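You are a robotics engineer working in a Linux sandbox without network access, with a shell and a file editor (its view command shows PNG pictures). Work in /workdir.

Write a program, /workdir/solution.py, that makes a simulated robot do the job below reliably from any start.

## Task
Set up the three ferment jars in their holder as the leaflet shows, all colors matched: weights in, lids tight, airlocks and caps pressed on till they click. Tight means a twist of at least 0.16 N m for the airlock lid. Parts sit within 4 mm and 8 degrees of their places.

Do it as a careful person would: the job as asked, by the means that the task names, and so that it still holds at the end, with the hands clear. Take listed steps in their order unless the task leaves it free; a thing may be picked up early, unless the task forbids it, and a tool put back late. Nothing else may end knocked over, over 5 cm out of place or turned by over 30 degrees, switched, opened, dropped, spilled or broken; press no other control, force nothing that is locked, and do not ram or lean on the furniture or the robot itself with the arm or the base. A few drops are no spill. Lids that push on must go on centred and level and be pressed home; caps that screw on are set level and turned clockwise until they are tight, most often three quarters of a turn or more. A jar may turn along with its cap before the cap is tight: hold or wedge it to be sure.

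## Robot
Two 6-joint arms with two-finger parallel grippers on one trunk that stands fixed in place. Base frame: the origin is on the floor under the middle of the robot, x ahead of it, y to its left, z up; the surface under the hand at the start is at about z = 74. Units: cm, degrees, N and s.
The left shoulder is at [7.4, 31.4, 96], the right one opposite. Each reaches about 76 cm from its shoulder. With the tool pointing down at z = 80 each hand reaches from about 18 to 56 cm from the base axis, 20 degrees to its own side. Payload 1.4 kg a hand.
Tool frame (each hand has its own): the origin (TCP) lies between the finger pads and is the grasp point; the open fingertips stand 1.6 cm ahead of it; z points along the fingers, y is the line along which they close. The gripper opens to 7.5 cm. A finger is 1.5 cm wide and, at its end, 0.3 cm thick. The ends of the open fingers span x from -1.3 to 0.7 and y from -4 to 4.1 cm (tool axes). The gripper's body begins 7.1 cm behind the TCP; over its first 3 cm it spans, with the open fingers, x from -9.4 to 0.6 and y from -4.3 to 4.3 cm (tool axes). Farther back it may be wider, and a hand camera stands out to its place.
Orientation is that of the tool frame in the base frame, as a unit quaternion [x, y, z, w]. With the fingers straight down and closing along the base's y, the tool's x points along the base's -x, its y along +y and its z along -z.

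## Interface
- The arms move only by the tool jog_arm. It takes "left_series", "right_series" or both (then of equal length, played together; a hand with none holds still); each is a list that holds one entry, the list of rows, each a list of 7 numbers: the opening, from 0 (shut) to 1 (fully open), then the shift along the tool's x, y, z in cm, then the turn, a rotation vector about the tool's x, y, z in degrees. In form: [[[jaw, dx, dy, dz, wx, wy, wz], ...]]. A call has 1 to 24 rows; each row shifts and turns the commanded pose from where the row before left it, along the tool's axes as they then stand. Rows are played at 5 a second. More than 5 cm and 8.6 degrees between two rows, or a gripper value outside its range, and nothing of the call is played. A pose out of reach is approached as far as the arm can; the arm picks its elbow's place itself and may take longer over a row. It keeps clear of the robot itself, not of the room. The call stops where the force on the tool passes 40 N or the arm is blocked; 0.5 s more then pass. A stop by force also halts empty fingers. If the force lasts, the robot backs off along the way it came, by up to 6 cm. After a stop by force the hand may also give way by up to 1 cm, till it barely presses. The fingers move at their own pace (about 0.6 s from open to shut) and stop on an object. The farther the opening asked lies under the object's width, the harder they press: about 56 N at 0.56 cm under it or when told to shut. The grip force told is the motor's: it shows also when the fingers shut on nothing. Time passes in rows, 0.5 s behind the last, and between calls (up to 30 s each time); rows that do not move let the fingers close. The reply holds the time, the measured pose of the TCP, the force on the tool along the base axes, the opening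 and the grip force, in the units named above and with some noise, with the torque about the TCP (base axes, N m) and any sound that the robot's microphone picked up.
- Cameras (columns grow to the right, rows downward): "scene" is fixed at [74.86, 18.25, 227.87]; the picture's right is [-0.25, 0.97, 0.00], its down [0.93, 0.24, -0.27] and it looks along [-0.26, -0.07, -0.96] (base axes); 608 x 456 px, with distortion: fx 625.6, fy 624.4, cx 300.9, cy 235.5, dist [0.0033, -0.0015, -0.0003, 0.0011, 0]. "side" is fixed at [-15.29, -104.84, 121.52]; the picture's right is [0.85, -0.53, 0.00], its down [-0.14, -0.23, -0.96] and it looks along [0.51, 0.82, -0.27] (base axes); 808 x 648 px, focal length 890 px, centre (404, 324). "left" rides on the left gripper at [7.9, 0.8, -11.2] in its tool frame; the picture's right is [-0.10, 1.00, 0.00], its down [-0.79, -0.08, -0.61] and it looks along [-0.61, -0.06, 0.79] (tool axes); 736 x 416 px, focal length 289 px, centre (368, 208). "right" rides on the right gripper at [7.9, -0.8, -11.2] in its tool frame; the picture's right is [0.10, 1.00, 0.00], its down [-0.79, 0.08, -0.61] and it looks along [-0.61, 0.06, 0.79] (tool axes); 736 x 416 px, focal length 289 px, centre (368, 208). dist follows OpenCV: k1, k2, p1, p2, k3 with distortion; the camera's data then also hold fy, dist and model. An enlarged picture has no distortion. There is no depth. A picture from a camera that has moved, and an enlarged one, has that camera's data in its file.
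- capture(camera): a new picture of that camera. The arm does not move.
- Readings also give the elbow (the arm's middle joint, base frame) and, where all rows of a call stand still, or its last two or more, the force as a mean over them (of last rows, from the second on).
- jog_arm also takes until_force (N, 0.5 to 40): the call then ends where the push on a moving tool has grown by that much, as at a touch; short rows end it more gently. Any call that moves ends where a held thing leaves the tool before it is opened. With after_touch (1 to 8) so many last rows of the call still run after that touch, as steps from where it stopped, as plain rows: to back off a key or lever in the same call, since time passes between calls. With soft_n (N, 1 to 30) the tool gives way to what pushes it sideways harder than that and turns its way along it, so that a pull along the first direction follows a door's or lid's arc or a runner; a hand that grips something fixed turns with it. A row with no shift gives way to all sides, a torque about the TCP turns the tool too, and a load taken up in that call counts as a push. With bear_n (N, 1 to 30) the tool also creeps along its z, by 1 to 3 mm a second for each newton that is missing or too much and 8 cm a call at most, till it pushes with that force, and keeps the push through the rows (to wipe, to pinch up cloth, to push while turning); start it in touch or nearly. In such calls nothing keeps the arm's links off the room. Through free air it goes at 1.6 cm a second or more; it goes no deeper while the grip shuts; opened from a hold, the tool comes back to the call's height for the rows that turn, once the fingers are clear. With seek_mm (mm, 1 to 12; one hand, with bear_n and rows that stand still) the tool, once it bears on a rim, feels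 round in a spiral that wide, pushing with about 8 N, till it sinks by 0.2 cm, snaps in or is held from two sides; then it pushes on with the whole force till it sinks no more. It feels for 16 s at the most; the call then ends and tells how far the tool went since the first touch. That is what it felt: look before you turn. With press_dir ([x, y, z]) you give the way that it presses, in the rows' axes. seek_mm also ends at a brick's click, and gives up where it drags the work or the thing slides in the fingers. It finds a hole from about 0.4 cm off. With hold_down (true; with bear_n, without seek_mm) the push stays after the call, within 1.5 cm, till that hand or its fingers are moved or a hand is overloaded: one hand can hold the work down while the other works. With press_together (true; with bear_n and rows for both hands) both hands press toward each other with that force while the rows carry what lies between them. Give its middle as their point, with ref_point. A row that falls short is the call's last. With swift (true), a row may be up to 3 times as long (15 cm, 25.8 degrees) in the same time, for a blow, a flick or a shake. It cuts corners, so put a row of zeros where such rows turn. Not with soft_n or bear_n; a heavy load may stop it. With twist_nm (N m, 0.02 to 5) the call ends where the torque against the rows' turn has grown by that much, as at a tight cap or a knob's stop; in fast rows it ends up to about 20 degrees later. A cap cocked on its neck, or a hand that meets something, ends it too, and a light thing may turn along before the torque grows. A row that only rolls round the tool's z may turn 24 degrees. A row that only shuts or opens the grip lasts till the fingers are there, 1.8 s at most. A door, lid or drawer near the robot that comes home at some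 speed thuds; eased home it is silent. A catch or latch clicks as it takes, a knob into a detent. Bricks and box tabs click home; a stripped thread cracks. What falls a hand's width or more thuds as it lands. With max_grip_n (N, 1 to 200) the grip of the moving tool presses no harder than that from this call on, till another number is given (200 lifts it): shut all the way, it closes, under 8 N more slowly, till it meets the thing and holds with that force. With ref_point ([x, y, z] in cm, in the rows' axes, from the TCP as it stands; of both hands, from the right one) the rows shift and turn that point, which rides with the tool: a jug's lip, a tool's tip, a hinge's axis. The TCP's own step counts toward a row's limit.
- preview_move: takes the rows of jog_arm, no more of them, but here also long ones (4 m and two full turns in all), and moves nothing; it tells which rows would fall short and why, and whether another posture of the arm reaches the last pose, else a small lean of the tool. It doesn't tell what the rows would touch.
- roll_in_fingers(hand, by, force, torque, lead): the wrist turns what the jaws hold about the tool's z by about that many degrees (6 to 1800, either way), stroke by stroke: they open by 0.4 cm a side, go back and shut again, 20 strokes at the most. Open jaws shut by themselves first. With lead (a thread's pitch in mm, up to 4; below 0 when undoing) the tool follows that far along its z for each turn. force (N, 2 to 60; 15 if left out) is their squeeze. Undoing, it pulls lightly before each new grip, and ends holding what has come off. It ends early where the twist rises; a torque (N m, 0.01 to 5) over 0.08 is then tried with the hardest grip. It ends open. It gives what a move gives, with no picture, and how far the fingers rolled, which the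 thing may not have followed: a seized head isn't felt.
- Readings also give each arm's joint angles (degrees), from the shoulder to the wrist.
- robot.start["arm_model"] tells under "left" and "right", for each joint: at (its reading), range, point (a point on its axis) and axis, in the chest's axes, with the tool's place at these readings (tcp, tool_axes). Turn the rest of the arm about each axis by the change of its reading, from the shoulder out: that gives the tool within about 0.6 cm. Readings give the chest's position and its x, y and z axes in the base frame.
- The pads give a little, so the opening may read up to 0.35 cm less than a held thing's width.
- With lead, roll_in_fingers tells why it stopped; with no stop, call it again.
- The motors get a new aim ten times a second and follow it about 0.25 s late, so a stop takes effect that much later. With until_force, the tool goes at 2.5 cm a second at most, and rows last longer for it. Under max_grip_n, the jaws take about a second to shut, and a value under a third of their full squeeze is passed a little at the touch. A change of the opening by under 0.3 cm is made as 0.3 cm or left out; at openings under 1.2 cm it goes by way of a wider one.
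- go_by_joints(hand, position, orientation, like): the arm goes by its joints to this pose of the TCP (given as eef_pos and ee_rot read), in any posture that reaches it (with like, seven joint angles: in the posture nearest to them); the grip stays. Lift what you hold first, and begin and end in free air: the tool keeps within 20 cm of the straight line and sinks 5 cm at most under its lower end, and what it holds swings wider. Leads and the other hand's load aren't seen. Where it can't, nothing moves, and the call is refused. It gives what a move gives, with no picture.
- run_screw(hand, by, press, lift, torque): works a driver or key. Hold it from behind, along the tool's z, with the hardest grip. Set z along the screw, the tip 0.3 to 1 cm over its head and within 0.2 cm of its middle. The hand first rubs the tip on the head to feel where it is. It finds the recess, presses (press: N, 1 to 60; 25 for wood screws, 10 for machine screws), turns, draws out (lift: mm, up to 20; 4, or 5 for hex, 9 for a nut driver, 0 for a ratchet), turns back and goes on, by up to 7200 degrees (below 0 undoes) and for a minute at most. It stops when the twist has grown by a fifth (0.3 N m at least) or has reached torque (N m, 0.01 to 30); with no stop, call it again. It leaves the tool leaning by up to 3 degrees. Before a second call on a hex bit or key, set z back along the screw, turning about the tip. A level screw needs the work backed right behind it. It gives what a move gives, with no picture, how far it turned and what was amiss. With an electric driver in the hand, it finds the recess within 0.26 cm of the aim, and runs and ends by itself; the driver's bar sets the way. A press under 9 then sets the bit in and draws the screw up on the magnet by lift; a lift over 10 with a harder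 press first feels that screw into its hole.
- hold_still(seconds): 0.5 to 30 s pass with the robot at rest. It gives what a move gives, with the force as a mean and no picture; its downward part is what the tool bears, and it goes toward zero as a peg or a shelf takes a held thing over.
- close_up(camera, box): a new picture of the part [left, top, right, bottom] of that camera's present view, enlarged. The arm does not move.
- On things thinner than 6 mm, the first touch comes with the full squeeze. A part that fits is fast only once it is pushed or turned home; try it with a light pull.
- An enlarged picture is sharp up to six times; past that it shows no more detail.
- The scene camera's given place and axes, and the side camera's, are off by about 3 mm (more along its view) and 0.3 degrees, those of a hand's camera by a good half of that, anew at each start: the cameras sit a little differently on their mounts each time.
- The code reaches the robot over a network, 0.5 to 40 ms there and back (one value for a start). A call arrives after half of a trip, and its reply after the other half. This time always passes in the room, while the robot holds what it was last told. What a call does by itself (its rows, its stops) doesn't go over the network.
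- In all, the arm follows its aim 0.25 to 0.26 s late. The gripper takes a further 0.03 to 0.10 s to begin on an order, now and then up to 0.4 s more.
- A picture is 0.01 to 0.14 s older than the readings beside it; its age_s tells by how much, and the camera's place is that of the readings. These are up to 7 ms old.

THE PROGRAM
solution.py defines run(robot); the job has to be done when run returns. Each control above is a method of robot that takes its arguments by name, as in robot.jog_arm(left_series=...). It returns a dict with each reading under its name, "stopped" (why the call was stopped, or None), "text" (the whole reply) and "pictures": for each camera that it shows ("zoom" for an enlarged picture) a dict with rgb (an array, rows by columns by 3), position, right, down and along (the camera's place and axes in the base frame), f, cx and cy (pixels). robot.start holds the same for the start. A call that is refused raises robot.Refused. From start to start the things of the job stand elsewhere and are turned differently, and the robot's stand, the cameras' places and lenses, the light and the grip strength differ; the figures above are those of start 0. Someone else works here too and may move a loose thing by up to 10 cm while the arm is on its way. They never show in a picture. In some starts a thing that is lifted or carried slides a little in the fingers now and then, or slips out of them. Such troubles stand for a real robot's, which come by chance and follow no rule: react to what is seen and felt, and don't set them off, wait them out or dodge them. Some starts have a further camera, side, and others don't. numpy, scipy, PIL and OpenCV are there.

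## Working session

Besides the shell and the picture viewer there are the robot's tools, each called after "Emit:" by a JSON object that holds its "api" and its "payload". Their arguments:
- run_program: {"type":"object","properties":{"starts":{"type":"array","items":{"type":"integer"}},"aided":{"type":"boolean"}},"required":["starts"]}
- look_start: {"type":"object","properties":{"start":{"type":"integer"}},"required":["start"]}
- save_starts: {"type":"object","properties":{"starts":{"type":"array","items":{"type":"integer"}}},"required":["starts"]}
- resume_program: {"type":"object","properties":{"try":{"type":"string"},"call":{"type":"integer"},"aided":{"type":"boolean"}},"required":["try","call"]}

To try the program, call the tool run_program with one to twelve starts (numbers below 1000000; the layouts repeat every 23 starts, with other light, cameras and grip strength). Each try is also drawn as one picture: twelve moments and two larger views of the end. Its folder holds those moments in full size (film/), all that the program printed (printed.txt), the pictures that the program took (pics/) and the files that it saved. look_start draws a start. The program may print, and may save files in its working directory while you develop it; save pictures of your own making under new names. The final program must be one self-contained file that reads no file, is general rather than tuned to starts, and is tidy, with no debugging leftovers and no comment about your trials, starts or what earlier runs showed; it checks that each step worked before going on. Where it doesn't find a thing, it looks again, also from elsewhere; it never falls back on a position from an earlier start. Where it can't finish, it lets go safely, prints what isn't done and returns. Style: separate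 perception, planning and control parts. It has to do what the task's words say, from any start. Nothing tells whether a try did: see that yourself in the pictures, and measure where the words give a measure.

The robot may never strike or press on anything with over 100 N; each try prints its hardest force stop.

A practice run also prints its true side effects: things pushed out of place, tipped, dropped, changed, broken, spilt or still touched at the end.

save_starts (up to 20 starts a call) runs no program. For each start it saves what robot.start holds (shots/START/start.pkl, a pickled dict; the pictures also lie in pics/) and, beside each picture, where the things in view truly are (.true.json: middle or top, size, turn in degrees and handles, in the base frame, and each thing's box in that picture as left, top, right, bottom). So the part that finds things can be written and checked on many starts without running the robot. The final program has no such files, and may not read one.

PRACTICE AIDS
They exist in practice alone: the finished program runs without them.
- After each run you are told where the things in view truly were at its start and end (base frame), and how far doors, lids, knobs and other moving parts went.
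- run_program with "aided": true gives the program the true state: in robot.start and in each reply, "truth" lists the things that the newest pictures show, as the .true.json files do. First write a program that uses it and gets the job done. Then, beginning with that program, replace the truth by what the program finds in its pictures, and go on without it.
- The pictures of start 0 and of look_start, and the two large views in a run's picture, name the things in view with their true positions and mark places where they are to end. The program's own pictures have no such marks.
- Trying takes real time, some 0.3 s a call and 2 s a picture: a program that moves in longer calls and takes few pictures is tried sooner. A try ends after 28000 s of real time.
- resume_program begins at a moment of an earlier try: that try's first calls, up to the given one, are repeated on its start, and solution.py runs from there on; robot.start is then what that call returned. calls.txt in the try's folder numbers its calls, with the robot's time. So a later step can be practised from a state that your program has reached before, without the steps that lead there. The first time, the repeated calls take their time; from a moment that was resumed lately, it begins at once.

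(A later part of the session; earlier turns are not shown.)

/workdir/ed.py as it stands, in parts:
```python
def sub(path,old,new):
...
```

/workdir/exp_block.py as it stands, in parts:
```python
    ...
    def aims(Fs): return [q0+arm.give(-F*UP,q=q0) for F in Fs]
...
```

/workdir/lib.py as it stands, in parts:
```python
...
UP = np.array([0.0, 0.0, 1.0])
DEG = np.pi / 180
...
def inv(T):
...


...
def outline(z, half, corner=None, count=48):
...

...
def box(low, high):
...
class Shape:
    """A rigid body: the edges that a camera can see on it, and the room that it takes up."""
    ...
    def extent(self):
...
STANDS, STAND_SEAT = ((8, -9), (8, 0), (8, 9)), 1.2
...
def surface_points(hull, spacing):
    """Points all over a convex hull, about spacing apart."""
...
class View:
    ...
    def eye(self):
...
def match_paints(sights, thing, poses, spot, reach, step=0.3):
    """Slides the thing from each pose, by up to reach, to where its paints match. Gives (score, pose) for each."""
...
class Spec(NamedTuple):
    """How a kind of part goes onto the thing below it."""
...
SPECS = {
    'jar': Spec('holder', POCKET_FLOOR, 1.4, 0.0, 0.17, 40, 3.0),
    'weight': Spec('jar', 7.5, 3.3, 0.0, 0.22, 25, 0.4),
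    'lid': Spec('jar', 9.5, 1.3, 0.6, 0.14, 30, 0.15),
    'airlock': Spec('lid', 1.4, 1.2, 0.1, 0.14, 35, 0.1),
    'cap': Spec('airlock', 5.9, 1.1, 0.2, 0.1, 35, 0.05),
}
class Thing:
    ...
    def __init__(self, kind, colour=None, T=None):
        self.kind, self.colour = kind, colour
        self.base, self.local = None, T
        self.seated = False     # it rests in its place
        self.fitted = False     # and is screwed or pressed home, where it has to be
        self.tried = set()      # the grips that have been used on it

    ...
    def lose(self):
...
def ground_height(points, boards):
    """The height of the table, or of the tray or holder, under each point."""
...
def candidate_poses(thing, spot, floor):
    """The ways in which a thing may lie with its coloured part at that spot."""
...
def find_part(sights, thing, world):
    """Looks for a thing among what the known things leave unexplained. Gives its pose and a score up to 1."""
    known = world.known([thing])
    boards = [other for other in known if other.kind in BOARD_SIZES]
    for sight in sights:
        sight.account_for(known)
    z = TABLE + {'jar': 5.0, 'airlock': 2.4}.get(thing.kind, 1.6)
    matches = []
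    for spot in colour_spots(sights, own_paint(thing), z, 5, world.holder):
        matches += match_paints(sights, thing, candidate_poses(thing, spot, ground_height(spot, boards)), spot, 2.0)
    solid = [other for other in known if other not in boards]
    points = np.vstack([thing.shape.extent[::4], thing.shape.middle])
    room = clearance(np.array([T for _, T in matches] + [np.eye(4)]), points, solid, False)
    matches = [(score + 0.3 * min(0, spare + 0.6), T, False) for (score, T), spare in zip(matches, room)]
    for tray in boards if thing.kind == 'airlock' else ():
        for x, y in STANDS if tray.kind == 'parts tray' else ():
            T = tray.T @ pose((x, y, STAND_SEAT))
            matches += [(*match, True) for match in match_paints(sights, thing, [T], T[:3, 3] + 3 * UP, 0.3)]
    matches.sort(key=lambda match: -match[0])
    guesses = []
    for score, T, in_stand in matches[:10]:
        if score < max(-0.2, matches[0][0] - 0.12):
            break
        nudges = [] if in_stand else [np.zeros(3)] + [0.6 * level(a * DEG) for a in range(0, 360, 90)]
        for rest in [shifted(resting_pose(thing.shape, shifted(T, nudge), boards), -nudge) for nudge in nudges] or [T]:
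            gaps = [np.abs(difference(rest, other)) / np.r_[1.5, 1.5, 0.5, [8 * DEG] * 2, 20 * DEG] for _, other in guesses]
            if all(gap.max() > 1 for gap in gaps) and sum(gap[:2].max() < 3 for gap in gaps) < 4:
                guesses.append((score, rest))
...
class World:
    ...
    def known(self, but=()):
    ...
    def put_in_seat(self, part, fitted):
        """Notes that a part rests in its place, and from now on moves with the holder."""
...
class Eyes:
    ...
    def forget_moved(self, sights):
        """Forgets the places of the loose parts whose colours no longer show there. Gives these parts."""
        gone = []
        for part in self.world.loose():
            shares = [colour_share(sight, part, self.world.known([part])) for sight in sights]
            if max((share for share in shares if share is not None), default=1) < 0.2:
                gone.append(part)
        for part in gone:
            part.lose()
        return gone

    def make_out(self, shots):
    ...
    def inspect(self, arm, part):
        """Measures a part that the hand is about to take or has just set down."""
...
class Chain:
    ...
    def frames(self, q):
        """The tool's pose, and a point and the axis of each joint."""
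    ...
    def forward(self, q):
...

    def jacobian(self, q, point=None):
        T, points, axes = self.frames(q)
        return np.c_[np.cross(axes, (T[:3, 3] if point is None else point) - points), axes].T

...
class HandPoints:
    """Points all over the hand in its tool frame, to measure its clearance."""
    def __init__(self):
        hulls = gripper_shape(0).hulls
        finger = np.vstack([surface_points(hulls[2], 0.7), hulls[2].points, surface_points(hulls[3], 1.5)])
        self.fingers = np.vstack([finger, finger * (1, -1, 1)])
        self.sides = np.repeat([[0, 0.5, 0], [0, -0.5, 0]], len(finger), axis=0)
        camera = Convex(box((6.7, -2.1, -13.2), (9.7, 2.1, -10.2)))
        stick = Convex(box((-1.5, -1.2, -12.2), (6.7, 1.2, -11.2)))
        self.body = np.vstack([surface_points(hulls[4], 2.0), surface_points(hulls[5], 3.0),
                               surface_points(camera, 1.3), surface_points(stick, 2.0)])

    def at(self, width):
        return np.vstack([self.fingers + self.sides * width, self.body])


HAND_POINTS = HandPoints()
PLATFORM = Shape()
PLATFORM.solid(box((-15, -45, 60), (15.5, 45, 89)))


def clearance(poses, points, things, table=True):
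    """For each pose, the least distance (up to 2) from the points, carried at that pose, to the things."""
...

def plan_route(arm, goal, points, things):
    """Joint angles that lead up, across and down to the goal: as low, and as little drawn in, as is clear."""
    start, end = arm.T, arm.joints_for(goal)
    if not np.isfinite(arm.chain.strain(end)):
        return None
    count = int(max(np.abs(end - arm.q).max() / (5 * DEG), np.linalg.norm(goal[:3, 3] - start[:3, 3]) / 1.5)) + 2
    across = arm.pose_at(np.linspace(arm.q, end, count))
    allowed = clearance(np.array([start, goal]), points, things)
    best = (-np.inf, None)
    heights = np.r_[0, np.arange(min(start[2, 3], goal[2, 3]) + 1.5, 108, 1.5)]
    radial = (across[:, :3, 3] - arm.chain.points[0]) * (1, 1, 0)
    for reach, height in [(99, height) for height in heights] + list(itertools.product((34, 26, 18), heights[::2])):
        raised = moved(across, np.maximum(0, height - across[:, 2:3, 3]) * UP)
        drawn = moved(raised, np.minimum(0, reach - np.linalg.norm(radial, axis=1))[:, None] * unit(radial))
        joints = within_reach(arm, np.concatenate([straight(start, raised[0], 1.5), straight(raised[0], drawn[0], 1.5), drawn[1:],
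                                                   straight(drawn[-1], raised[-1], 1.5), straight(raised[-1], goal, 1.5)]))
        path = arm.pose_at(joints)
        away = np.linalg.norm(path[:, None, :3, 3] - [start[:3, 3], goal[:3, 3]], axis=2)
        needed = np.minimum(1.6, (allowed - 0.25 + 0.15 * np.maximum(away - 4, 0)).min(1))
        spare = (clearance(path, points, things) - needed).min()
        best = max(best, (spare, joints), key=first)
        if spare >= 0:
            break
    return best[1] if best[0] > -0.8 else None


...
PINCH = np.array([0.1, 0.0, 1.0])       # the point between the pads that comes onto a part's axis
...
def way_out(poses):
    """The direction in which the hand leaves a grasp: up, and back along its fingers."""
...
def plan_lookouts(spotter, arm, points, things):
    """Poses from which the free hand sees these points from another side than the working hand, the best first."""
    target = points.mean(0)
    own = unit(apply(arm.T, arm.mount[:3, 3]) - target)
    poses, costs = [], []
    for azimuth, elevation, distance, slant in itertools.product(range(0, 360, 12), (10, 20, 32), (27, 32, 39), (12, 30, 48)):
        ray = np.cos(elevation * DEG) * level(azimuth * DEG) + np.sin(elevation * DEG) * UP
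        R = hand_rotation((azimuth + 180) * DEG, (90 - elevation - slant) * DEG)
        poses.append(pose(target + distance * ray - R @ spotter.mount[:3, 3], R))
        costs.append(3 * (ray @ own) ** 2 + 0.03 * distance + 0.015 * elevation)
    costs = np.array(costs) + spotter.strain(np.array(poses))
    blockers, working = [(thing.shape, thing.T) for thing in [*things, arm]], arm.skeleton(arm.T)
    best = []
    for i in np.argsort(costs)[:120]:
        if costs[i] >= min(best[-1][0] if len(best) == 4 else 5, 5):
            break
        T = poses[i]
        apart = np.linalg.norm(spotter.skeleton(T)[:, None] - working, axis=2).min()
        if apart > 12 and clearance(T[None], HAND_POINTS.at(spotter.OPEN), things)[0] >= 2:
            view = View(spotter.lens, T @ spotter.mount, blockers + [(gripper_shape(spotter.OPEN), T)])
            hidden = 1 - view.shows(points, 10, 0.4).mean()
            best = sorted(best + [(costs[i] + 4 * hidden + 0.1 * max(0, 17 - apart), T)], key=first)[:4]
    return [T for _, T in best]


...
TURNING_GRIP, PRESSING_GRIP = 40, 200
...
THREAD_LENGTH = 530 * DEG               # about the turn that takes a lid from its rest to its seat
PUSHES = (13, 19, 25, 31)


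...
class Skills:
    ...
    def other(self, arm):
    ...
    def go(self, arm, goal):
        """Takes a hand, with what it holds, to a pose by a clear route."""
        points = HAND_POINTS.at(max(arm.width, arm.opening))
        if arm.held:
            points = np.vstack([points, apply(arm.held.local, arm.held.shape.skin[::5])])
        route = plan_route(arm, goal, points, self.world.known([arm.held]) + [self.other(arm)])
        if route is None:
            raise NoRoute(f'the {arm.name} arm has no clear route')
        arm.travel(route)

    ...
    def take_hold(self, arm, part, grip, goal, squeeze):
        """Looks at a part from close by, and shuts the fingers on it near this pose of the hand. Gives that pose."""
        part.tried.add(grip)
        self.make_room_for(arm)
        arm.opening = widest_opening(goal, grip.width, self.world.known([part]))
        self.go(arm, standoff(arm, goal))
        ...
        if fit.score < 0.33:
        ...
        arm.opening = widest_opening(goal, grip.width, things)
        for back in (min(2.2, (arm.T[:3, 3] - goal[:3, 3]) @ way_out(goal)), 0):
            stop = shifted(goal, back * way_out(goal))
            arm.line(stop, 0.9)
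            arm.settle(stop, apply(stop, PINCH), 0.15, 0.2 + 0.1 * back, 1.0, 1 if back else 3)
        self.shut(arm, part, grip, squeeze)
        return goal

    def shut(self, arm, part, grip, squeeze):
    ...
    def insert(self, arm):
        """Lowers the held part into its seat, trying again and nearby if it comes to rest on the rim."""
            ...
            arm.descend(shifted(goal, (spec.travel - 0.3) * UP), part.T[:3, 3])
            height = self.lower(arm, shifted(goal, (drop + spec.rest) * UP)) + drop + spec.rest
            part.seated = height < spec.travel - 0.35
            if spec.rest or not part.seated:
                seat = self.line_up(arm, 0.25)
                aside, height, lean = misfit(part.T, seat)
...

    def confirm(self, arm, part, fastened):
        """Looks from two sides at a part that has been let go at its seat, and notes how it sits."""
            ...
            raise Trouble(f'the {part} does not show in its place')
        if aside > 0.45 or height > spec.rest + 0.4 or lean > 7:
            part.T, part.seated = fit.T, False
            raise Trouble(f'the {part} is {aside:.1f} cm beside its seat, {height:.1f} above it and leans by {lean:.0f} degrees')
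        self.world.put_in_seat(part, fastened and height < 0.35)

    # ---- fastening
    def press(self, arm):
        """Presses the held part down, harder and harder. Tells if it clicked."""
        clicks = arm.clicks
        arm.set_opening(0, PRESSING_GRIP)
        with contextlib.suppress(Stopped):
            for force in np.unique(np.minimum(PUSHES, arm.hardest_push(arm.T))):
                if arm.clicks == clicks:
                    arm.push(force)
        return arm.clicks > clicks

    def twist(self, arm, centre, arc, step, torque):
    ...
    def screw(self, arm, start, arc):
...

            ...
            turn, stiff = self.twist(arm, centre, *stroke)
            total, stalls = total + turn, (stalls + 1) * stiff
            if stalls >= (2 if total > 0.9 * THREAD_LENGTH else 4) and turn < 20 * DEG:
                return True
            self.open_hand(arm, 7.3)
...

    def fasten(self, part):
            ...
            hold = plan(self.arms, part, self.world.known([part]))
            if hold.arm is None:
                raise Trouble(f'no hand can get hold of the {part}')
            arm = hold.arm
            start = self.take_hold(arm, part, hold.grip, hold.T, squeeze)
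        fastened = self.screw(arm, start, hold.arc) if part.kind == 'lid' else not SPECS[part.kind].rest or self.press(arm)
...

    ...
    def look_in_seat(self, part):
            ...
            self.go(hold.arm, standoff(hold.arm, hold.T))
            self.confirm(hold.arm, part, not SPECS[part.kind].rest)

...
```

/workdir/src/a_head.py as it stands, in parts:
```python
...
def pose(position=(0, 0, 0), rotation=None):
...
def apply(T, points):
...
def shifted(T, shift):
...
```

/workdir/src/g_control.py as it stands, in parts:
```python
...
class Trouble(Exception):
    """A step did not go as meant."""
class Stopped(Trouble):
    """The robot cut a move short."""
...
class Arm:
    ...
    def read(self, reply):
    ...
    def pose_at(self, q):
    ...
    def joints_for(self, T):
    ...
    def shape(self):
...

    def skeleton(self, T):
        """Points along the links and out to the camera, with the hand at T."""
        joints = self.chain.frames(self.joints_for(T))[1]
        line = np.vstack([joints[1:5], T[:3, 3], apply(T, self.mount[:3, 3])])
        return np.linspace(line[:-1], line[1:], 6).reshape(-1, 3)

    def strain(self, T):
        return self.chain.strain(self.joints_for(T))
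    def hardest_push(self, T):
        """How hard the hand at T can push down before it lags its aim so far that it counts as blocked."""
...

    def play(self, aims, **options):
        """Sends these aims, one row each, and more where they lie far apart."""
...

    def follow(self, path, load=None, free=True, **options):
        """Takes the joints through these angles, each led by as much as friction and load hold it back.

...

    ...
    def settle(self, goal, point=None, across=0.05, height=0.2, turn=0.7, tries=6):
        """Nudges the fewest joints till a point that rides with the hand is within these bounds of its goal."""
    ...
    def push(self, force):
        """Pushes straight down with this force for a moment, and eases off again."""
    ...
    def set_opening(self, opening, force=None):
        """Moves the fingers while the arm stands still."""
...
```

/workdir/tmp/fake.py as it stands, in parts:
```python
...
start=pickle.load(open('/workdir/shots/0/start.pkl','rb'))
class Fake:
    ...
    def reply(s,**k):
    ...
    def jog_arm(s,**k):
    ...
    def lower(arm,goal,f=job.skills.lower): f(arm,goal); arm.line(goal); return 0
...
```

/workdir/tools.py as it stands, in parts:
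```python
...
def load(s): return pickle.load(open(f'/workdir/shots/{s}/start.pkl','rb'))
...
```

```bash
cd /workdir; cat src/c_vision.py; cat ed.py
```

```text
# ======================================================================================
# Perception: pictures and the fit of a shape to their edges
# ======================================================================================

class View:
    """A picture with its camera. blockers lists (shape, pose) of what may hide things in it."""

    def __init__(self, picture, camera=None, blockers=()):
        self.rgb = picture['rgb']
        self.size = self.rgb.shape[1::-1]
        self.focal = np.array([picture['f'], picture.get('fy', picture['f'])], float)
        self.centre = np.array([picture['cx'], picture['cy']], float) - 0.5
        if camera is None:
            u, _, vt = np.linalg.svd(np.column_stack([picture[k] for k in ('right', 'down', 'along')]))
            camera = pose(picture['position'], u @ vt)
        self.camera = camera
        self.blockers = list(blockers)
        self._features = {}

    @property
    def eye(self):
        return self.camera[:3, 3]

    def depth(self, points):
        return (points - self.eye) @ self.camera[:3, 2]

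    def project(self, points):
        R = self.camera[:3, :3]
        x, y, z = R.T @ np.reshape(points, (-1, 3)).T - (self.eye @ R)[:, None]
        z = np.maximum(z, 0.1)
        pixels = np.stack([x / z * self.focal[0] + self.centre[0], y / z * self.focal[1] + self.centre[1]], -1)
        return pixels.reshape(np.shape(points)[:-1] + (2,))

    def rays(self, pixels):
        flat = (np.asarray(pixels, float) - self.centre) / self.focal
        return unit(np.concatenate([flat, np.ones_like(flat[..., :1])], -1) @ self.camera[:3, :3].T)

    def on_plane(self, pixels, z):
        rays = self.rays(pixels)
        return self.eye + rays * (z - self.eye[2]) / np.minimum(rays[..., 2:], -1e-3)

    def scale(self, point):
        """Pixels per cm at that point."""
        return self.focal[0] / max(self.depth(point), 1.0)

    def shows(self, points, border=2, margin=0.15):
        pixels = self.project(points)
        seen = ((pixels > border) & (pixels < np.array(self.size) - 1 - border)).all(-1) & (self.depth(points) > 2)
        rays = unit(points - self.eye)
        for shape, T in self.blockers:
            towards = T[:3, 3] - self.eye
            if ((rays @ towards) ** 2 > towards @ towards - (shape.reach + 0.5) ** 2).any():
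                seen &= ~shape.hides(-towards @ T[:3, :3], (points - T[:3, 3]) @ T[:3, :3], margin)
        return seen

    def features(self, blur):
        """Brightness and two colour ratios, all logarithmic, so that shade changes only the first."""
        blur = round(blur, 1)
        if blur not in self._features:
            r, g, b = np.log(cv2.GaussianBlur(self.rgb.astype(np.float32), (0, 0), blur) + 18).transpose(2, 0, 1)
            self._features[blur] = np.dstack([(r + g + b) / 3 * 0.6, (r - g) * 1.6, (g - b) * 1.2])
        return self._features[blur]


def sample(image, pixels):
    pixels = pixels.astype(np.float32)
    return cv2.remap(image, pixels[..., 0], pixels[..., 1], cv2.INTER_LINEAR, borderMode=cv2.BORDER_REPLICATE)


def seen_edges(view, shape, T, spacing):
    """The visible edge points of a shape, with their pixels, normals in the picture and weights."""
    points, tangents, weights = shape.edges(apply(inv(T), view.eye), spacing)
    points, tangents = apply(T, points), tangents @ T[:3, :3].T
    seen = view.shows(points)
    points, tangents, weights = points[seen], tangents[seen], weights[seen]
    pixels = view.project(points)
    run = view.project(points + 0.01 * tangents) - pixels
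    length = np.linalg.norm(run, axis=1) * 100 * view.depth(points) / view.focal[0]
    return points, pixels, unit(run) @ [[0, 1], [-1, 0]], weights * np.minimum(length, 1)


def edge_profiles(view, pixels, normals, reach, step):
    """How much of an edge there is along each normal, within reach steps of the pixel."""
    offsets = np.arange(-reach - 1, reach + 2) * step
    image = view.features(max(0.7, 0.7 * step))
    line = pixels[:, None] + offsets[None, :, None] * normals[:, None]
    aside = (normals @ [[0, 1], [-1, 0]])[:, None] * 1.5 * step
    values = sum(sample(image, line + k * aside) for k in (-1, 0, 1)) / 3
    return offsets[1:-1], np.linalg.norm(values[:, 2:] - values[:, :-2], axis=-1)


def edge_peaks(offsets, strength):
    """The local maxima of the profiles: their exact offsets and a saturating measure of their height."""
    before, here, after = strength[:, :-2], strength[:, 1:-1], strength[:, 2:]
    peak = (here >= before) & (here > after)
    shift = 0.5 * (before - after) / np.minimum(before - 2 * here + after, -1e-6)
    at = offsets[1:-1] + np.where(peak, shift, 0) * (offsets[1] - offsets[0])
    return at, peak * here ** 2 / (here ** 2 + 0.08 ** 2)


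def pixel_jacobian(view, points, normals, centre):
    """How far each point moves along its normal for a small shift and turn about centre."""
    R = view.camera[:3, :3]
    local = (points - view.eye) @ R
    n = normals * view.focal / local[:, 2:]
    direction = np.c_[n, -(n * local[:, :2]).sum(1) / local[:, 2]] @ R.T
    return np.c_[direction, np.cross(points - centre, direction)]


def spread(shift, turn, axes=None):
    """The information matrix of a pose known to these standard deviations (cm, degrees) along axes."""
    axes = np.eye(3) if axes is None else axes
    frame = np.kron(np.eye(2), axes)
    deviation = np.r_[np.broadcast_to(shift, 3), np.broadcast_to(turn, 3) * DEG]
    return frame @ np.diag(deviation ** -2.0) @ frame.T


def surprise(T, mean, information):
    off = difference(T, mean)
    return off @ information @ off


class Fit:
    """A fitted pose, what the picture alone tells of it, and how much of the outline was found."""

    def __init__(self, T, information=np.zeros((6, 6)), score=0.0, length=0.0, surprise=0.0):
        self.T, self.information, self.score, self.length, self.surprise = T, information, score, length, surprise
        self.merit = score - 0.004 * surprise


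class EdgeMatch:
    """The edges that one picture has near those of a shape, looked for at a sharpness of width cm."""

    def __init__(self, view, shape, T, width, spacing):
        self.view, self.spacing = view, spacing
        points, self.pixels, self.normals, self.weights = seen_edges(view, shape, T, spacing)
        self.local = apply(inv(T), points)
        scale = view.scale(T[:3, 3])
        self.width = max(width * scale, 0.8)
        self.noise = max(self.width, 0.03 * scale) ** 2 * max(1.0, 1.0 / spacing)
        if len(points):
            step = max(0.64, 0.012 * scale, self.width / 3)
            reach = int(3 * self.width / step) + 2
            self.at, self.height = edge_peaks(*edge_profiles(view, self.pixels, self.normals, reach, step))

    def pull(self, T):
        """The information that these edges give on the pose, their pull on it, and the length of them found."""
        points = apply(T, self.local)
        gaps = self.at - ((self.view.project(points) - self.pixels) * self.normals).sum(1)[:, None]
        match = self.height * np.exp(-0.5 * (gaps / self.width) ** 2)
        total = match.sum(1)
        J = pixel_jacobian(self.view, points, self.normals, T[:3, 3])
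        weighted = J.T * self.weights * total / (total + 0.15) / self.noise
        return weighted @ J, weighted @ ((match * gaps).sum(1) / (total + 1e-9)), self.weights @ match.max(1) * self.spacing


def fit_pose(views, shape, start, information, mean=None, slack=0.3, spacing=0.2):
    """Moves the shape from start, by about slack cm at the most, till its edges lie on the pictures'."""
    T, mean = start, start if mean is None else mean
    finest = max(0.8 / max(view.scale(T[:3, 3]) for view in views), 0.015)
    count = int(np.clip(np.log(slack / finest) / np.log(1.6), 1, 8)) + 1
    for width in np.geomspace(max(slack, finest), finest, count):
        matches = [match for match in (EdgeMatch(view, shape, T, width, spacing) for view in views) if len(match.local) >= 8]
        if not matches:
            return Fit(T)
        for _ in range(4):
            measured, pull, found = (sum(terms) for terms in zip(*(match.pull(T) for match in matches)))
            T = stepped(T, np.linalg.solve(measured + information, pull + information @ difference(mean, T)))
    length = sum(match.weights.sum() for match in matches) * spacing
    return Fit(T, measured, found / length, length, surprise(T, mean, information))


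def transport(offset):
    """Takes a small shift and turn about one point to the same motion about a point offset from it."""
    A = np.eye(6)
    A[:3, 3:] = np.cross(np.eye(3), offset).T
    return A


def search_pose(views, shape, mean, information, spacing=0.2, tries=3, count=1500):
    """Fits the shape from the most promising of many poses drawn from what is known of it."""
    draws = np.random.default_rng(0).normal(size=(count, 6)) @ np.linalg.cholesky(np.linalg.inv(information)).T
    draws = np.vstack([np.zeros(6), 1.3 * draws])
    turns = Rotation.from_rotvec(draws[:, 3:]).as_matrix().transpose(0, 2, 1)
    promise, shifts, slack = 0, [], 0
    for view in views:
        points, pixels, normals, weights = seen_edges(view, shape, mean, 2 * spacing)
        if len(points) < 8:
            continue
        pick = np.linspace(0, len(points) - 1, min(len(points), 60 + 100 // len(views))).astype(int)
        at = view.project((points[pick] - mean[:3, 3]) @ turns + (mean[:3, 3] + draws[:, :3])[:, None])
        scale = view.scale(mean[:3, 3])
        shifts.append(((at - pixels[pick]) * normals[pick]).sum(-1) / scale)
        step = float(np.clip(shifts[-1].std() / 7, max(1 / scale, 0.05), max(1.5 / scale, 0.3)))
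        image, across = view.features(0.8 * step * scale), normals[pick] * step * scale
        change = ((sample(image, at + across) - sample(image, at - across)) ** 2).sum(-1)
        promise = promise + change / (change + 0.15 ** 2) @ weights[pick] * len(points) / len(pick)
        slack = max(slack, 1.5 * step)
    if not shifts:
        return Fit(mean)
    shifts, starts = np.hstack(shifts), []
    for i in np.argsort(-promise)[:60]:
        if len(starts) < tries and all(np.abs(shifts[i] - shifts[j]).mean() > slack for j in starts):
            starts.append(i)
    fits = [fit_pose(views, shape, stepped(mean, draws[i]), information, mean, slack, spacing) for i in starts]
    return max(fits, key=lambda fit: fit.merit)
def sub(path,old,new):
    path='/workdir/src/'+{'a':'a_head','b':'b_shapes','c':'c_vision','d':'d_detect','e':'e_model','p':'f_plan','t':'f_tasks','g':'g_control','h':'h_skills','j':'i_job'}[path]+'.py'
    s=open(path).read(); assert s.count(old)==1,(path,old,s.count(old)); open(path,'w').write(s.replace(old,new))
```

```bash
cd /workdir; sed -n '20,175p' src/b_shapes.py; for k in jar weight lid airlock cap; do echo $k $(cat runs/02[01]*/dev.txt runs/01[6-9]*/dev.txt 2>/dev/null | grep " shut .*$k w" | sed -E 's/.* w ([0-9.]+).*/\1/' | sort -n | uniq -c | awk '{printf "%s:%s ",$2,$1}'); done
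```

```text
    points[:, 0] += np.sign(points[:, 0]) * (half_x - half_y)
    return points


def box(low, high):
    return np.array(list(itertools.product(*zip(low, high))), float)


class Convex:
    """The convex hull of some points."""

    def __init__(self, points):
        self.points = np.asarray(points, float)
        planes = np.unique(ConvexHull(self.points).equations.round(5), axis=0)
        self.normals, self.offsets = planes[:, :3], planes[:, 3]
        self.centre = self.points.mean(0)
        self.radius = np.linalg.norm(self.points - self.centre, axis=1).max()

    def distance(self, points):
        """A lower bound of the distance from the hull, negative inside."""
        return (self.normals @ points.T + self.offsets[:, None]).max(0)

    def hides(self, eye, points, margin):
        """Which points have the hull, grown by margin, between themselves and the eye."""
        rays, towards = points - eye, self.centre - eye
        hidden = (rays @ towards) ** 2 > (towards @ towards - (self.radius + 0.5) ** 2) * (rays * rays).sum(1)
        if hidden.any():
            start = self.normals @ eye + self.offsets - margin
            slope = self.normals @ rays[hidden].T + 1e-9
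            t = -start[:, None] / slope
            hidden[hidden] = np.where(slope < 0, t, 0).max(0) < np.where(slope > 0, t, 1).min(0).clip(max=1)
        return hidden


def along_line(line, spacing, *more):
    """Rows of point and tangent, evenly spaced along a polyline, with more columns behind them."""
    steps = np.diff(line, axis=0)
    lengths = np.sqrt((steps * steps).sum(1))
    along = np.cumsum(lengths) - lengths
    count = max(1, int(lengths.sum() / spacing))
    at = (np.arange(count) + 0.5) * lengths.sum() / count
    index = np.searchsorted(along, at) - 1
    tangents = steps[index] / lengths[index, None]
    return np.column_stack([line[index] + tangents * (at - along[index])[:, None], tangents, np.tile(more, (count, 1))])


class Shape:
    """A rigid body: the edges that a camera can see on it, and the room that it takes up."""

    def __init__(self):
        self.curves = []      # (closed polyline, weight, weight as an outline, slopes of the faces beside it)
        self.walls = []       # (lower rim, upper rim, normals, weight): they show as silhouettes
        self.opaque = []
        self.hulls = []
        self.paints = []      # (points, paint): convex regions of one colour

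    def extent(self):
        return np.vstack([hull.points for hull in self.hulls])

    def corners(self):
        return box(self.extent.min(0), self.extent.max(0))

    def radius(self):
        return np.abs(self.extent[:, :2]).max()

    def reach(self):
        return np.linalg.norm(self.extent, axis=1).max()

    def middle(self):
        return np.array([0, 0, self.extent[:, 2].max() / 2])

    def skin(self):
        return np.vstack([surface_points(hull, 0.45) for hull in self.hulls])

    def coat(self):
        """Points on the surfaces that bear the thing's own colour."""
        return np.vstack([surface_points(Convex(points), 0.6) for points, paint in self.paints if paint == 'own'])

    def covers(self):
        """The convex regions whose colours could be taken for those of another thing."""
        return [hull.points for hull in self.opaque] if self.walls else [points for points, _ in self.paints]

    def curve(self, points, weight=1.0, as_outline=0.0, slopes=(0.0, 0.0)):
        self.curves.append((np.asarray(points, float), weight, max(weight, as_outline), *slopes))

    def solid(self, points, opaque=True):
        self.hulls.append(Convex(points))
        if opaque:
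            self.opaque.append(self.hulls[-1])

    def loft(self, sections, weight=1.0, crease=0.3, opaque=True, paint=None):
        """Adds a convex stack of sections, each (z, half width[, corner radius]).

        weight tells how clearly its outline shows, crease the same for the rims inside the outline.
        """
        sections = [(s[0], s[1], s[-1]) for s in sections]
        rises = np.diff(np.array(sections)[:, :2], axis=0)
        slopes = np.r_[-np.pi / 2, np.arctan2(-rises[:, 1], rises[:, 0]), np.pi / 2]
        for i, (s, faint) in enumerate(zip(sections, np.broadcast_to(crease, len(sections)))):
            self.curve(outline(*s), faint, weight * opaque, slopes[i:i + 2])
        angles = (np.arange(360) + 0.5) * DEG
        rims = [section(*s, angles) for s in sections]
        around = np.c_[-np.sin(angles), np.cos(angles), np.zeros(360)]
        self.walls += [(low, high, np.cross(around, high - low), weight) for low, high in zip(rims, rims[1:])]
        self.solid(np.vstack([outline(*s, count=24) for s in sections]), opaque)
        if paint:
            self.paints.append((self.hulls[-1].points, paint))

    @functools.cache
    def creases(self, spacing):
        return np.vstack([along_line(np.vstack([line, line[:1]]), spacing, *more) for line, *more in self.curves])

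    def edges(self, eye, spacing):
        """Points, tangents and weights along the edges as seen from eye, in the shape's frame."""
        rims = self.creases(spacing)
        ray, slopes = eye - rims[:, :3], rims[:, 8:]
        outward = ray[:, :1] * rims[:, 4:5] - ray[:, 1:2] * rims[:, 3:4]
        facing = np.cos(slopes) * outward + np.sin(slopes) * ray[:, 2:] > 0
        rows = [np.c_[rims[:, :6], np.where(facing[:, 0] == facing[:, 1], rims[:, 6], rims[:, 7])]]
        for low, high, normals, weight in self.walls:
            facing = (normals * (eye - low)).sum(1) > 0
            rows += [along_line(np.array([low[i], high[i]]), spacing, weight) for i in np.flatnonzero(facing != np.roll(facing, 1))]
        rows = np.vstack(rows)
        rows = rows[~self.hides(eye, rows[:, :3], -0.02)]
        return rows[:, :3], rows[:, 3:6], rows[:, 6]

    def hides(self, eye, points, margin):
        hidden = np.zeros(len(points), bool)
        for hull in self.opaque:
            hidden |= hull.hides(eye, points, margin)
        return hidden


class Group:
    """Things that are fixed to each other, as one shape in the frame of the first."""

    def __init__(self, things):
        self.members = [(thing.shape, inv(things[0].T) @ thing.T) for thing in things]

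    def edges(self, eye, spacing):
        found = []
        for shape, T in self.members:
            points, tangents, weights = shape.edges(apply(inv(T), eye), spacing)
            points, seen = apply(T, points), np.ones(len(points), bool)
            for other, O in self.members:
                if O is not T:
                    seen &= ~other.hides(apply(inv(O), eye), apply(inv(O), points), 0.03)
            found.append((points[seen], tangents[seen] @ T[:3, :3].T, weights[seen]))
jar 4.99:1 5.00:4 5.01:4 5.02:4 5.03:3 5.04:7 5.05:3 5.06:2 5.07:1
weight 1.26:1 1.27:7 1.28:7 1.29:2 1.30:1
lid 5.60:1 5.61:1 5.63:2 5.64:5 5.65:1 5.66:16 5.67:12 5.68:22 5.69:12 5.70:27 5.71:7 5.72:4 5.73:2 5.75:1
airlock 0.84:1 0.85:1 2.98:1 3.04:1 3.05:1 3.08:1 3.09:2 3.10:4 3.12:1 3.13:2
cap 3.75:9 3.76:2 3.77:17 3.78:12 3.79:4 3.80:11 3.81:2
```

```bash
cd /workdir; cp -r src tmp/src_v3; cat > tmp/e1.py <<'EOF'
import sys; sys.path.insert(0,'/workdir')
from ed import sub
sub('e',"'cap': Spec('airlock', 5.9, 1.1, 0.2, 0.1, 35, 0.05),","'cap': Spec('airlock', 6.33, 0.7, 0.1, 0.1, 35, 0.05),")
sub('e',"""        self.fitted = False     # and is screwed or pressed home, where it has to be
""","""        self.engaged = False    # its thread or its snap has taken, so that it must not be lifted
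        self.fitted = False     # it is screwed or pressed home, where it has to be
""")
sub('e',"""        matches += match_paints(sights, thing, candidate_poses(thing, spot, ground_height(spot, boards)), spot, 2.0)
    solid = [other for other in known if other not in boards]
    points = np.vstack([thing.shape.extent[::4], thing.shape.middle])
    room = clearance(np.array([T for _, T in matches] + [np.eye(4)]), points, solid, False)
    matches = [(score + 0.3 * min(0, spare + 0.6), T, False) for (score, T), spare in zip(matches, room)]
    for tray in boards if thing.kind == 'airlock' else ():
        for x, y in STANDS if tray.kind == 'parts tray' else ():
            T = tray.T @ pose((x, y, STAND_SEAT))
            matches += [(*match, True) for match in match_paints(sights, thing, [T], T[:3, 3] + 3 * UP, 0.3)]
    matches.sort(key=lambda match: -match[0])
""","""        poses = candidate_poses(thing, spot, ground_height(spot, boards))
        matches += [(*match, False) for match in match_paints(sights, thing, poses, spot, 2.0)]
    for tray in boards if thing.kind == 'airlock' else ():
        for x, y in STANDS if tray.kind == 'parts tray' else ():
            T = tray.T @ pose((x, y, STAND_SEAT))
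            matches += [(*match, True) for match in match_paints(sights, thing, [T], T[:3, 3] + 3 * UP, 0.3)]
    solid = [other for other in known if other not in boards]
    points = np.vstack([thing.shape.extent[::4], thing.shape.middle + np.outer((-0.5, 0, 0.5), thing.shape.middle)])
    room = clearance(np.array([match[1] for match in matches] + [np.eye(4)]), points, solid, False)
    matches = [(score + 0.3 * min(0, spare + 0.6), *rest) for (score, *rest), spare in zip(matches, room)]
    matches.sort(key=lambda match: -match[0])
""")
# keep-out zones
sub('p',"""        self.body = np.vstack([surface_points(hulls[4], 2.0), surface_points(hulls[5], 3.0),
                               surface_points(camera, 1.3), surface_points(stick, 2.0)])

    def at(self, width):
        return np.vstack([self.fingers + self.sides * width, self.body])


HAND_POINTS = HandPoints()
PLATFORM = Shape()
PLATFORM.solid(box((-15, -45, 60), (15.5, 45, 89)))
""","""        wrist = box((-7.5, -3, -27), (-1.5, 3, -23.5))
        self.body = np.vstack([surface_points(hulls[4], 2.0), surface_points(hulls[5], 3.0),
                               surface_points(camera, 1.3), surface_points(stick, 2.0), wrist])
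        wide = self.at(7.5)
        self.sparse = wide[np.unique(np.round(wide / 4) @ (1, 1e3, 1e6), return_index=True)[1]]

    def at(self, width):
        return np.vstack([self.fingers + self.sides * width, self.body])


HAND_POINTS = HandPoints()
PLATFORM = Shape()      # what the arms stand on, with the room that the robot keeps round it
PLATFORM.solid(box((-15, -49, 60), (19.3, 49, 92.8)))


def room_to_robot(arm, q, other):
    \"\"\"For each posture, the room to the other arm and to its own upper arm, beyond what the robot insists on.\"\"\"
    def gap(a, b):
        return np.linalg.norm(a[..., :, None, :] - b[..., None, :, :], axis=-1).min((-1, -2))

    (hand, links), (other_hand, other_links) = arm.chain.outline(q), other.chain.outline(other.q)
    return np.min([gap(hand, other_hand) - 6.5, gap(hand, other_links) - 8, gap(links, other_hand) - 8,
                   gap(links, other_links) - 10, gap(hand, links[..., :12, :]) - 7], axis=0)
""")
sub('p',"""    def jacobian(self, q, point=None):
""","""    def outline(self, q):
        \"\"\"Some points on the hand, and some along each link from the base on.\"\"\"
        T, joints, _ = self.frames(q)
        links = np.linspace(joints[..., :4, :], joints[..., 1:5, :], 6, axis=-2)
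        hand = HAND_POINTS.sparse @ np.swapaxes(T[..., :3, :3], -1, -2) + T[..., None, :3, 3]
        return hand, links.reshape(*joints.shape[:-2], -1, 3)

    def jacobian(self, q, point=None):
""")
sub('p',"def plan_route(arm, goal, points, things):","def plan_route(arm, other, goal, points, things):")
sub('p',"""    allowed = clearance(np.array([start, goal]), points, things)
""","""
    def room(joints):
        return np.minimum(clearance(arm.pose_at(joints), points, [*things, other]), room_to_robot(arm, joints, other) + 1.6)

    allowed = room(np.array([arm.q, end]))
""")
sub('p',"list(itertools.product((34, 26, 18), heights[::2]))","list(itertools.product((34, 28, 23, 19), heights[::2]))")
sub('p',"""        path = arm.pose_at(joints)
        away = np.linalg.norm(path[:, None, :3, 3] - [start[:3, 3], goal[:3, 3]], axis=2)
""","""        away = np.linalg.norm(arm.pose_at(joints)[:, None, :3, 3] - [start[:3, 3], goal[:3, 3]], axis=2)
""")
sub('p',"spare = (clearance(path, points, things) - needed).min()","spare = (room(joints) - needed).min()")
sub('h',"route = plan_route(arm, goal, points, self.world.known([arm.held]) + [self.other(arm)])","route = plan_route(arm, self.other(arm), goal, points, self.world.known([arm.held]))")
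sub('t',"blockers, working = [(thing.shape, thing.T) for thing in [*things, arm]], arm.skeleton(arm.T)","blockers = [(thing.shape, thing.T) for thing in [*things, arm]]")
sub('t',"""        apart = np.linalg.norm(spotter.skeleton(T)[:, None] - working, axis=2).min()
        if apart > 12 and clearance""","""        apart = room_to_robot(spotter, spotter.joints_for(T), arm)
        if apart > 1 and clearance""")
sub('t',"0.1 * max(0, 17 - apart)","0.1 * max(0, 5 - apart)")
sub('g',"""    def skeleton(self, T):
        \"\"\"Points along the links and out to the camera, with the hand at T.\"\"\"
        joints = self.chain.frames(self.joints_for(T))[1]
        line = np.vstack([joints[1:5], T[:3, 3], apply(T, self.mount[:3, 3])])
        return np.linspace(line[:-1], line[1:], 6).reshape(-1, 3)

""","")
s=open('/workdir/src/g_control.py').read()
a=s.index('    def play(self, aims'); b=s.index('    def follow(self')
s=s[:a]+'''    def rows_between(self, start, end):
        """The fewest rows that take the aim evenly from start to end."""
        for count in itertools.count(1):
            poses = self.chain.forward(np.linspace(start, end, count + 1))
            steps = np.linalg.inv(poses[:-1]) @ poses[1:]
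            rows = np.c_[steps[:, :3, 3], Rotation.from_matrix(steps[:, :3, :3]).as_rotvec() / DEG]
            if (np.linalg.norm(rows.reshape(-1, 2, 3), axis=2) < (4.6, 8.2)).all():
                return np.c_[np.full(count, np.clip(self.opening / self.OPEN, 0, 1)), rows].tolist()

    def play(self, aims, **options):
        """Sends these aims, one row each, and more where they lie far apart."""
        rows = [row for start, end in itertools.pairwise([self.aim, *aims]) for row in self.rows_between(start, end)]
        self.aim = np.array(aims[-1])
        for at in range(0, len(rows), 24):
            self.read(self.robot.jog_arm(**{f'{self.name}_series': [rows[at:at + 24]]}, **options))
            if self.reply['stopped']:
                self.aim, self.load = self.motors, 0.0
                raise Stopped(self.reply['stopped'])

'''+s[b:]
open('/workdir/src/g_control.py','w').write(s)
# engaged
sub('h',"""            height = self.lower(arm, shifted(goal, (drop + spec.rest) * UP)) + drop + spec.rest
            part.seated = height < spec.travel - 0.35
            if spec.rest or not part.seated:
""","""            clicks = arm.clicks
            height = self.lower(arm, shifted(goal, (drop + spec.rest) * UP)) + drop + spec.rest
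            part.engaged = part.kind in SNAPPING and arm.clicks > clicks
            part.seated = part.engaged or height < spec.travel - 0.35
            if not part.engaged and (spec.rest or not part.seated):
""")
sub('h',"PUSHES = (13, 19, 25, 31)\n","SNAPPING = ('airlock', 'cap')\nPUSHES = (13, 19, 25, 31)\n")
sub('h',"""        if aside > 0.45 or height > spec.rest + 0.4 or lean > 7:
            part.T, part.seated = fit.T, False
            raise Trouble(f'the {part} is {aside:.1f} cm beside its seat, {height:.1f} above it and leans by {lean:.0f} degrees')
        self.world.put_in_seat(part, fastened and height < 0.35)
""","""        astray = aside > 0.45 or height > spec.rest + 0.4 or lean > 7
        if astray and not part.engaged:
            part.T, part.seated = fit.T, False
            raise Trouble(f'the {part} is {aside:.1f} cm beside its seat, {height:.1f} above it and leans by {lean:.0f} degrees')
        self.world.put_in_seat(part, fastened and (part.kind in SNAPPING or height < 0.35 and not astray))
""")
sub('h',"""        \"\"\"Presses the held part down, harder and harder. Tells if it clicked.\"\"\"
        clicks = arm.clicks
        arm.set_opening(0, PRESSING_GRIP)
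        with contextlib.suppress(Stopped):
            for force in np.unique(np.minimum(PUSHES, arm.hardest_push(arm.T))):
                if arm.clicks == clicks:
                    arm.push(force)
        return arm.clicks > clicks
""","""        \"\"\"Presses the held part down, harder and harder. Tells if it has clicked.\"\"\"
        part, clicks = arm.held, arm.clicks
        with contextlib.suppress(Stopped):
            arm.set_opening(0, PRESSING_GRIP)
            for force in np.unique(np.minimum(PUSHES, arm.hardest_push(arm.T))):
                if arm.clicks == clicks and not part.engaged:
                    arm.push(force)
        part.engaged |= arm.clicks > clicks
        return part.engaged
""")
sub('h',"""            total, stalls = total + turn, (stalls + 1) * stiff
""","""            total, stalls = total + turn, (stalls + 1) * stiff
            lid.engaged |= total > np.pi
""")
sub('h',"self.confirm(hold.arm, part, not SPECS[part.kind].rest)","self.confirm(hold.arm, part, part.engaged if part.kind in SNAPPING else part.kind != 'lid')")
sub('h',"""            if hold.arm is None:
                raise Trouble(f'no hand can get hold of the {part}')
""","""            if hold.arm is None:
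                part.tried.clear()
                raise Trouble(f'no hand can get hold of the {part}')
""")
sub('j',"""                part.lose()
                raise Trouble(f'no hand can take the {part}')""","""                part.lose()
                part.tried.clear()
                raise Trouble(f'no hand can take the {part}')""")
# second look
sub('h',"""        for back in (min(2.2, (arm.T[:3, 3] - goal[:3, 3]) @ way_out(goal)), 0):
            stop = shifted(goal, back * way_out(goal))
            arm.line(stop, 0.9)
            arm.settle(stop, apply(stop, PINCH), 0.15, 0.2 + 0.1 * back, 1.0, 1 if back else 3)
        self.shut(arm, part, grip, squeeze)
        return goal
""","""        stop = shifted(goal, min(2.2, (arm.T[:3, 3] - goal[:3, 3]) @ way_out(goal)) * way_out(goal))
        arm.line(stop, 0.9)
        arm.settle(stop, apply(stop, PINCH), 0.15, 0.4, 1.0, 1)
        arm.line(goal, 0.9)
        goal = self.centre_fingers(arm, part, goal)
        self.shut(arm, part, grip, squeeze)
        return goal

    def centre_fingers(self, arm, part, goal):
        \"\"\"Nudges the open fingers till a picture shows them round the part as meant. Gives the hand's pose for that.\"\"\"
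        for _ in range(3):
            arm.settle(goal, apply(goal, PINCH), 0.15, 0.2, 1.0, 3)
            fit = self.eyes.inspect(arm, part)
            if fit.score > 0.33:
                pinch = apply(goal, PINCH)
                goal = shifted(goal, apply(fit.T @ inv(part.T), pinch) - pinch)
                part.T = fit.T
            miss = np.linalg.norm(apply(goal, PINCH) - apply(arm.T, PINCH))
            if miss < 0.35:
                break
        if miss > 0.6:
            raise Trouble(f'the fingers stay {miss:.1f} cm from their place on the {part}')
        return goal
""")
EOF
python tmp/e1.py; sh build.sh; cat > tmp/ab4.py <<'EOF'
import sys; sys.path.insert(0,'/workdir')
from devkit import *
class Robot: pass
job,out=pickle.load(open('runs/023_start100/body.pkl','rb'))
good,bad,oth=pickle.load(open('tmp/body.pkl','rb'))
arms={a.name:a for a in job.arms}; print(len(HAND_POINTS.sparse))
def room(name,q):
    a=arms[name]; o=arms['left' if name=='right' else 'right']
    return room_to_robot(a,q,o), clearance(a.chain.forward(q)[None],HAND_POINTS.at(5),[],False)[0]
print('other',np.sort([room(*x[:2])[0] for x in oth]).round(1))
print('body',np.sort([min(room(*x[:2])) for x in bad]).round(1))
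g=np.array([room(*x) for x in good[::5]]); print((g<0).mean(0))
EOF
python tmp/ab4.py; cat tmp/fake.py | head -80
```

```text
64
other [-5.9 -5.5 -4.9 -4.4 -3.7 -3.6 -3.2 -3.1 -3.1 -2.8 -2.7 -2.6 -2.6 -2.4 -2.3 -2.  -1.9 -1.8 -1.7 -1.3 -1. ]
body [-5.8 -4.8 -4.6 -4.5 -4.5 -4.5 -4.2 -4.  -3.9 -3.9 -3.9 -3.8 -3.7 -3.7 -3.6 -3.6 -3.5 -3.5 -3.5 -3.4 -3.4 -3.4 -3.4 -3.4 -3.3 -3.1 -3.  -3.  -2.9 -2.8 -2.8 -2.7 -2.6 -2.6 -2.5 -2.5 -2.4 -2.2 -2.
 -1.9 -1.8 -1.8 -1.7 -1.5 -1.3 -1.2 -1.1 -1.1 -1.1 -1.  -1.  -1.  -0.9 -0.8 -0.8 -0.7  0.   0.2  0.2  0.3  0.4  0.5  0.8  1.3]
[0.01 0.08]
"""Dry run on a kinematic stand-in with perfect perception: finds crashes in the control flow."""
import sys,pickle; sys.path.insert(0,'/workdir')
import lib
from lib import *
start=pickle.load(open('/workdir/shots/0/start.pkl','rb'))
class Fake:
    def __init__(s): s.start=start; s.job=None; s.n=0; s.tw=0; s.rows=0; s.calls=0; s.pics=0
    def reply(s,**k):
        r=dict(start); r.update(stopped=None,heard=None); r.update(k)
        for a in s.job.arms:
            q=a.aim-a.give(UP*a.load)
            q=q-np.clip(q-a.motors,-0.8*a.FRICTION+a.PLAY,0.8*a.FRICTION-a.PLAY)
            if k.get('stopped'): q=a.motors
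            T=a.chain.forward(q); j=np.zeros(7); j[a.chain.real]=q/DEG
            r[a.name+'_joint angles']=j; r[a.name+'_eef_pos']=T[:3,3]; r[a.name+'_ee_rot']=Rotation.from_matrix(T[:3,:3]).as_quat()
            w=a.opening
            if w==0:
                f=sys._getframe(2)
                while f and 'grip' not in f.f_locals: f=f.f_back
                w=(f.f_locals['grip'] if f else a.grip).width
            r[a.name+'_width']=w
        return r
    def jog_arm(s,**k):
        s.calls+=1
        for n in('left','right'):
            for row in k.get(n+'_series',[[]])[0]:
                s.rows+=1; assert np.isfinite(row).all() and np.linalg.norm(row[1:4])<5 and np.linalg.norm(row[4:])<8.6,row
        if 'twist_nm' in k:
            s.tw+=1
            if s.tw%8 in(5,6,7,0): return s.reply(stopped='the torque grew')
        return s.reply(heard='snap')
    def capture(s,camera,box=None):
        s.pics+=1; p=dict(start['pictures'][camera])
        for a in s.job.arms:
            if a.name==camera:
                C=a.chain.forward(a.motors)@a.mount; p.update(position=C[:3,3],right=C[:3,0],down=C[:3,1],along=C[:3,2])
        return dict(pictures={camera:p,'zoom':p})
    close_up=capture
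lib.search_pose=lambda views,shape,mean,*a,**k: Fit(mean,np.eye(6),.6,50,0)
Eyes.forget_moved=lambda s,x: []
_pr=lib.plan_route
def pr(arm,goal,points,things):
    r=_pr(arm,goal,points,things)
    if r is None:
        f=sys._getframe(2); print('  NOROUTE',arm.name,f.f_code.co_name,f.f_locals.get('part'),np.round(arm.q/DEG),np.round(arm.joints_for(goal)/DEG))
        import copy
        a=copy.copy(arm); a.robot=None; o=copy.copy(things[-1]); o.robot=None
        pickle.dump((a,goal,points,[Thing(t.kind,T=t.T) for t in things[:-1]]+[o]) if not arm.held and not o.held else None,open(f'/workdir/tmp/noroute_{s}.pkl','wb'))
    return r
lib.plan_route=pr
_pt=lib.plan_turn
def pt(*a):
    h=_pt(*a); print('  turn',h.arm.name,h.grip.tilt,round(h.arc/DEG),'J3 %.0f'%(h.arm.joints_for(h.T)[2]/DEG),end=';'); return h
lib.plan_turn=pt
import time
for s in sys.argv[1:]:
    t0=time.time()
    R=Fake(); job=R.job=Job(R)
    def mk(shots):
        for t,P in zip(job.world.things,pickle.load(open(f'/workdir/tmp/world{s}.pkl','rb'))):
            if t.local is None: t.T=P
    job.eyes.make_out=mk
    def lower(arm,goal,f=job.skills.lower): f(arm,goal); arm.line(goal); return 0
    job.skills.lower=lower
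    try: job.work()
    except Trouble as t: print('give up',t)
    job.finish(); print(s,R.calls,'calls',R.rows,'rows',R.pics,'pics','sim %.0f s'%(R.calls*.5+R.rows*.2),'cpu %.0f'%(time.time()-t0),flush=True)
```

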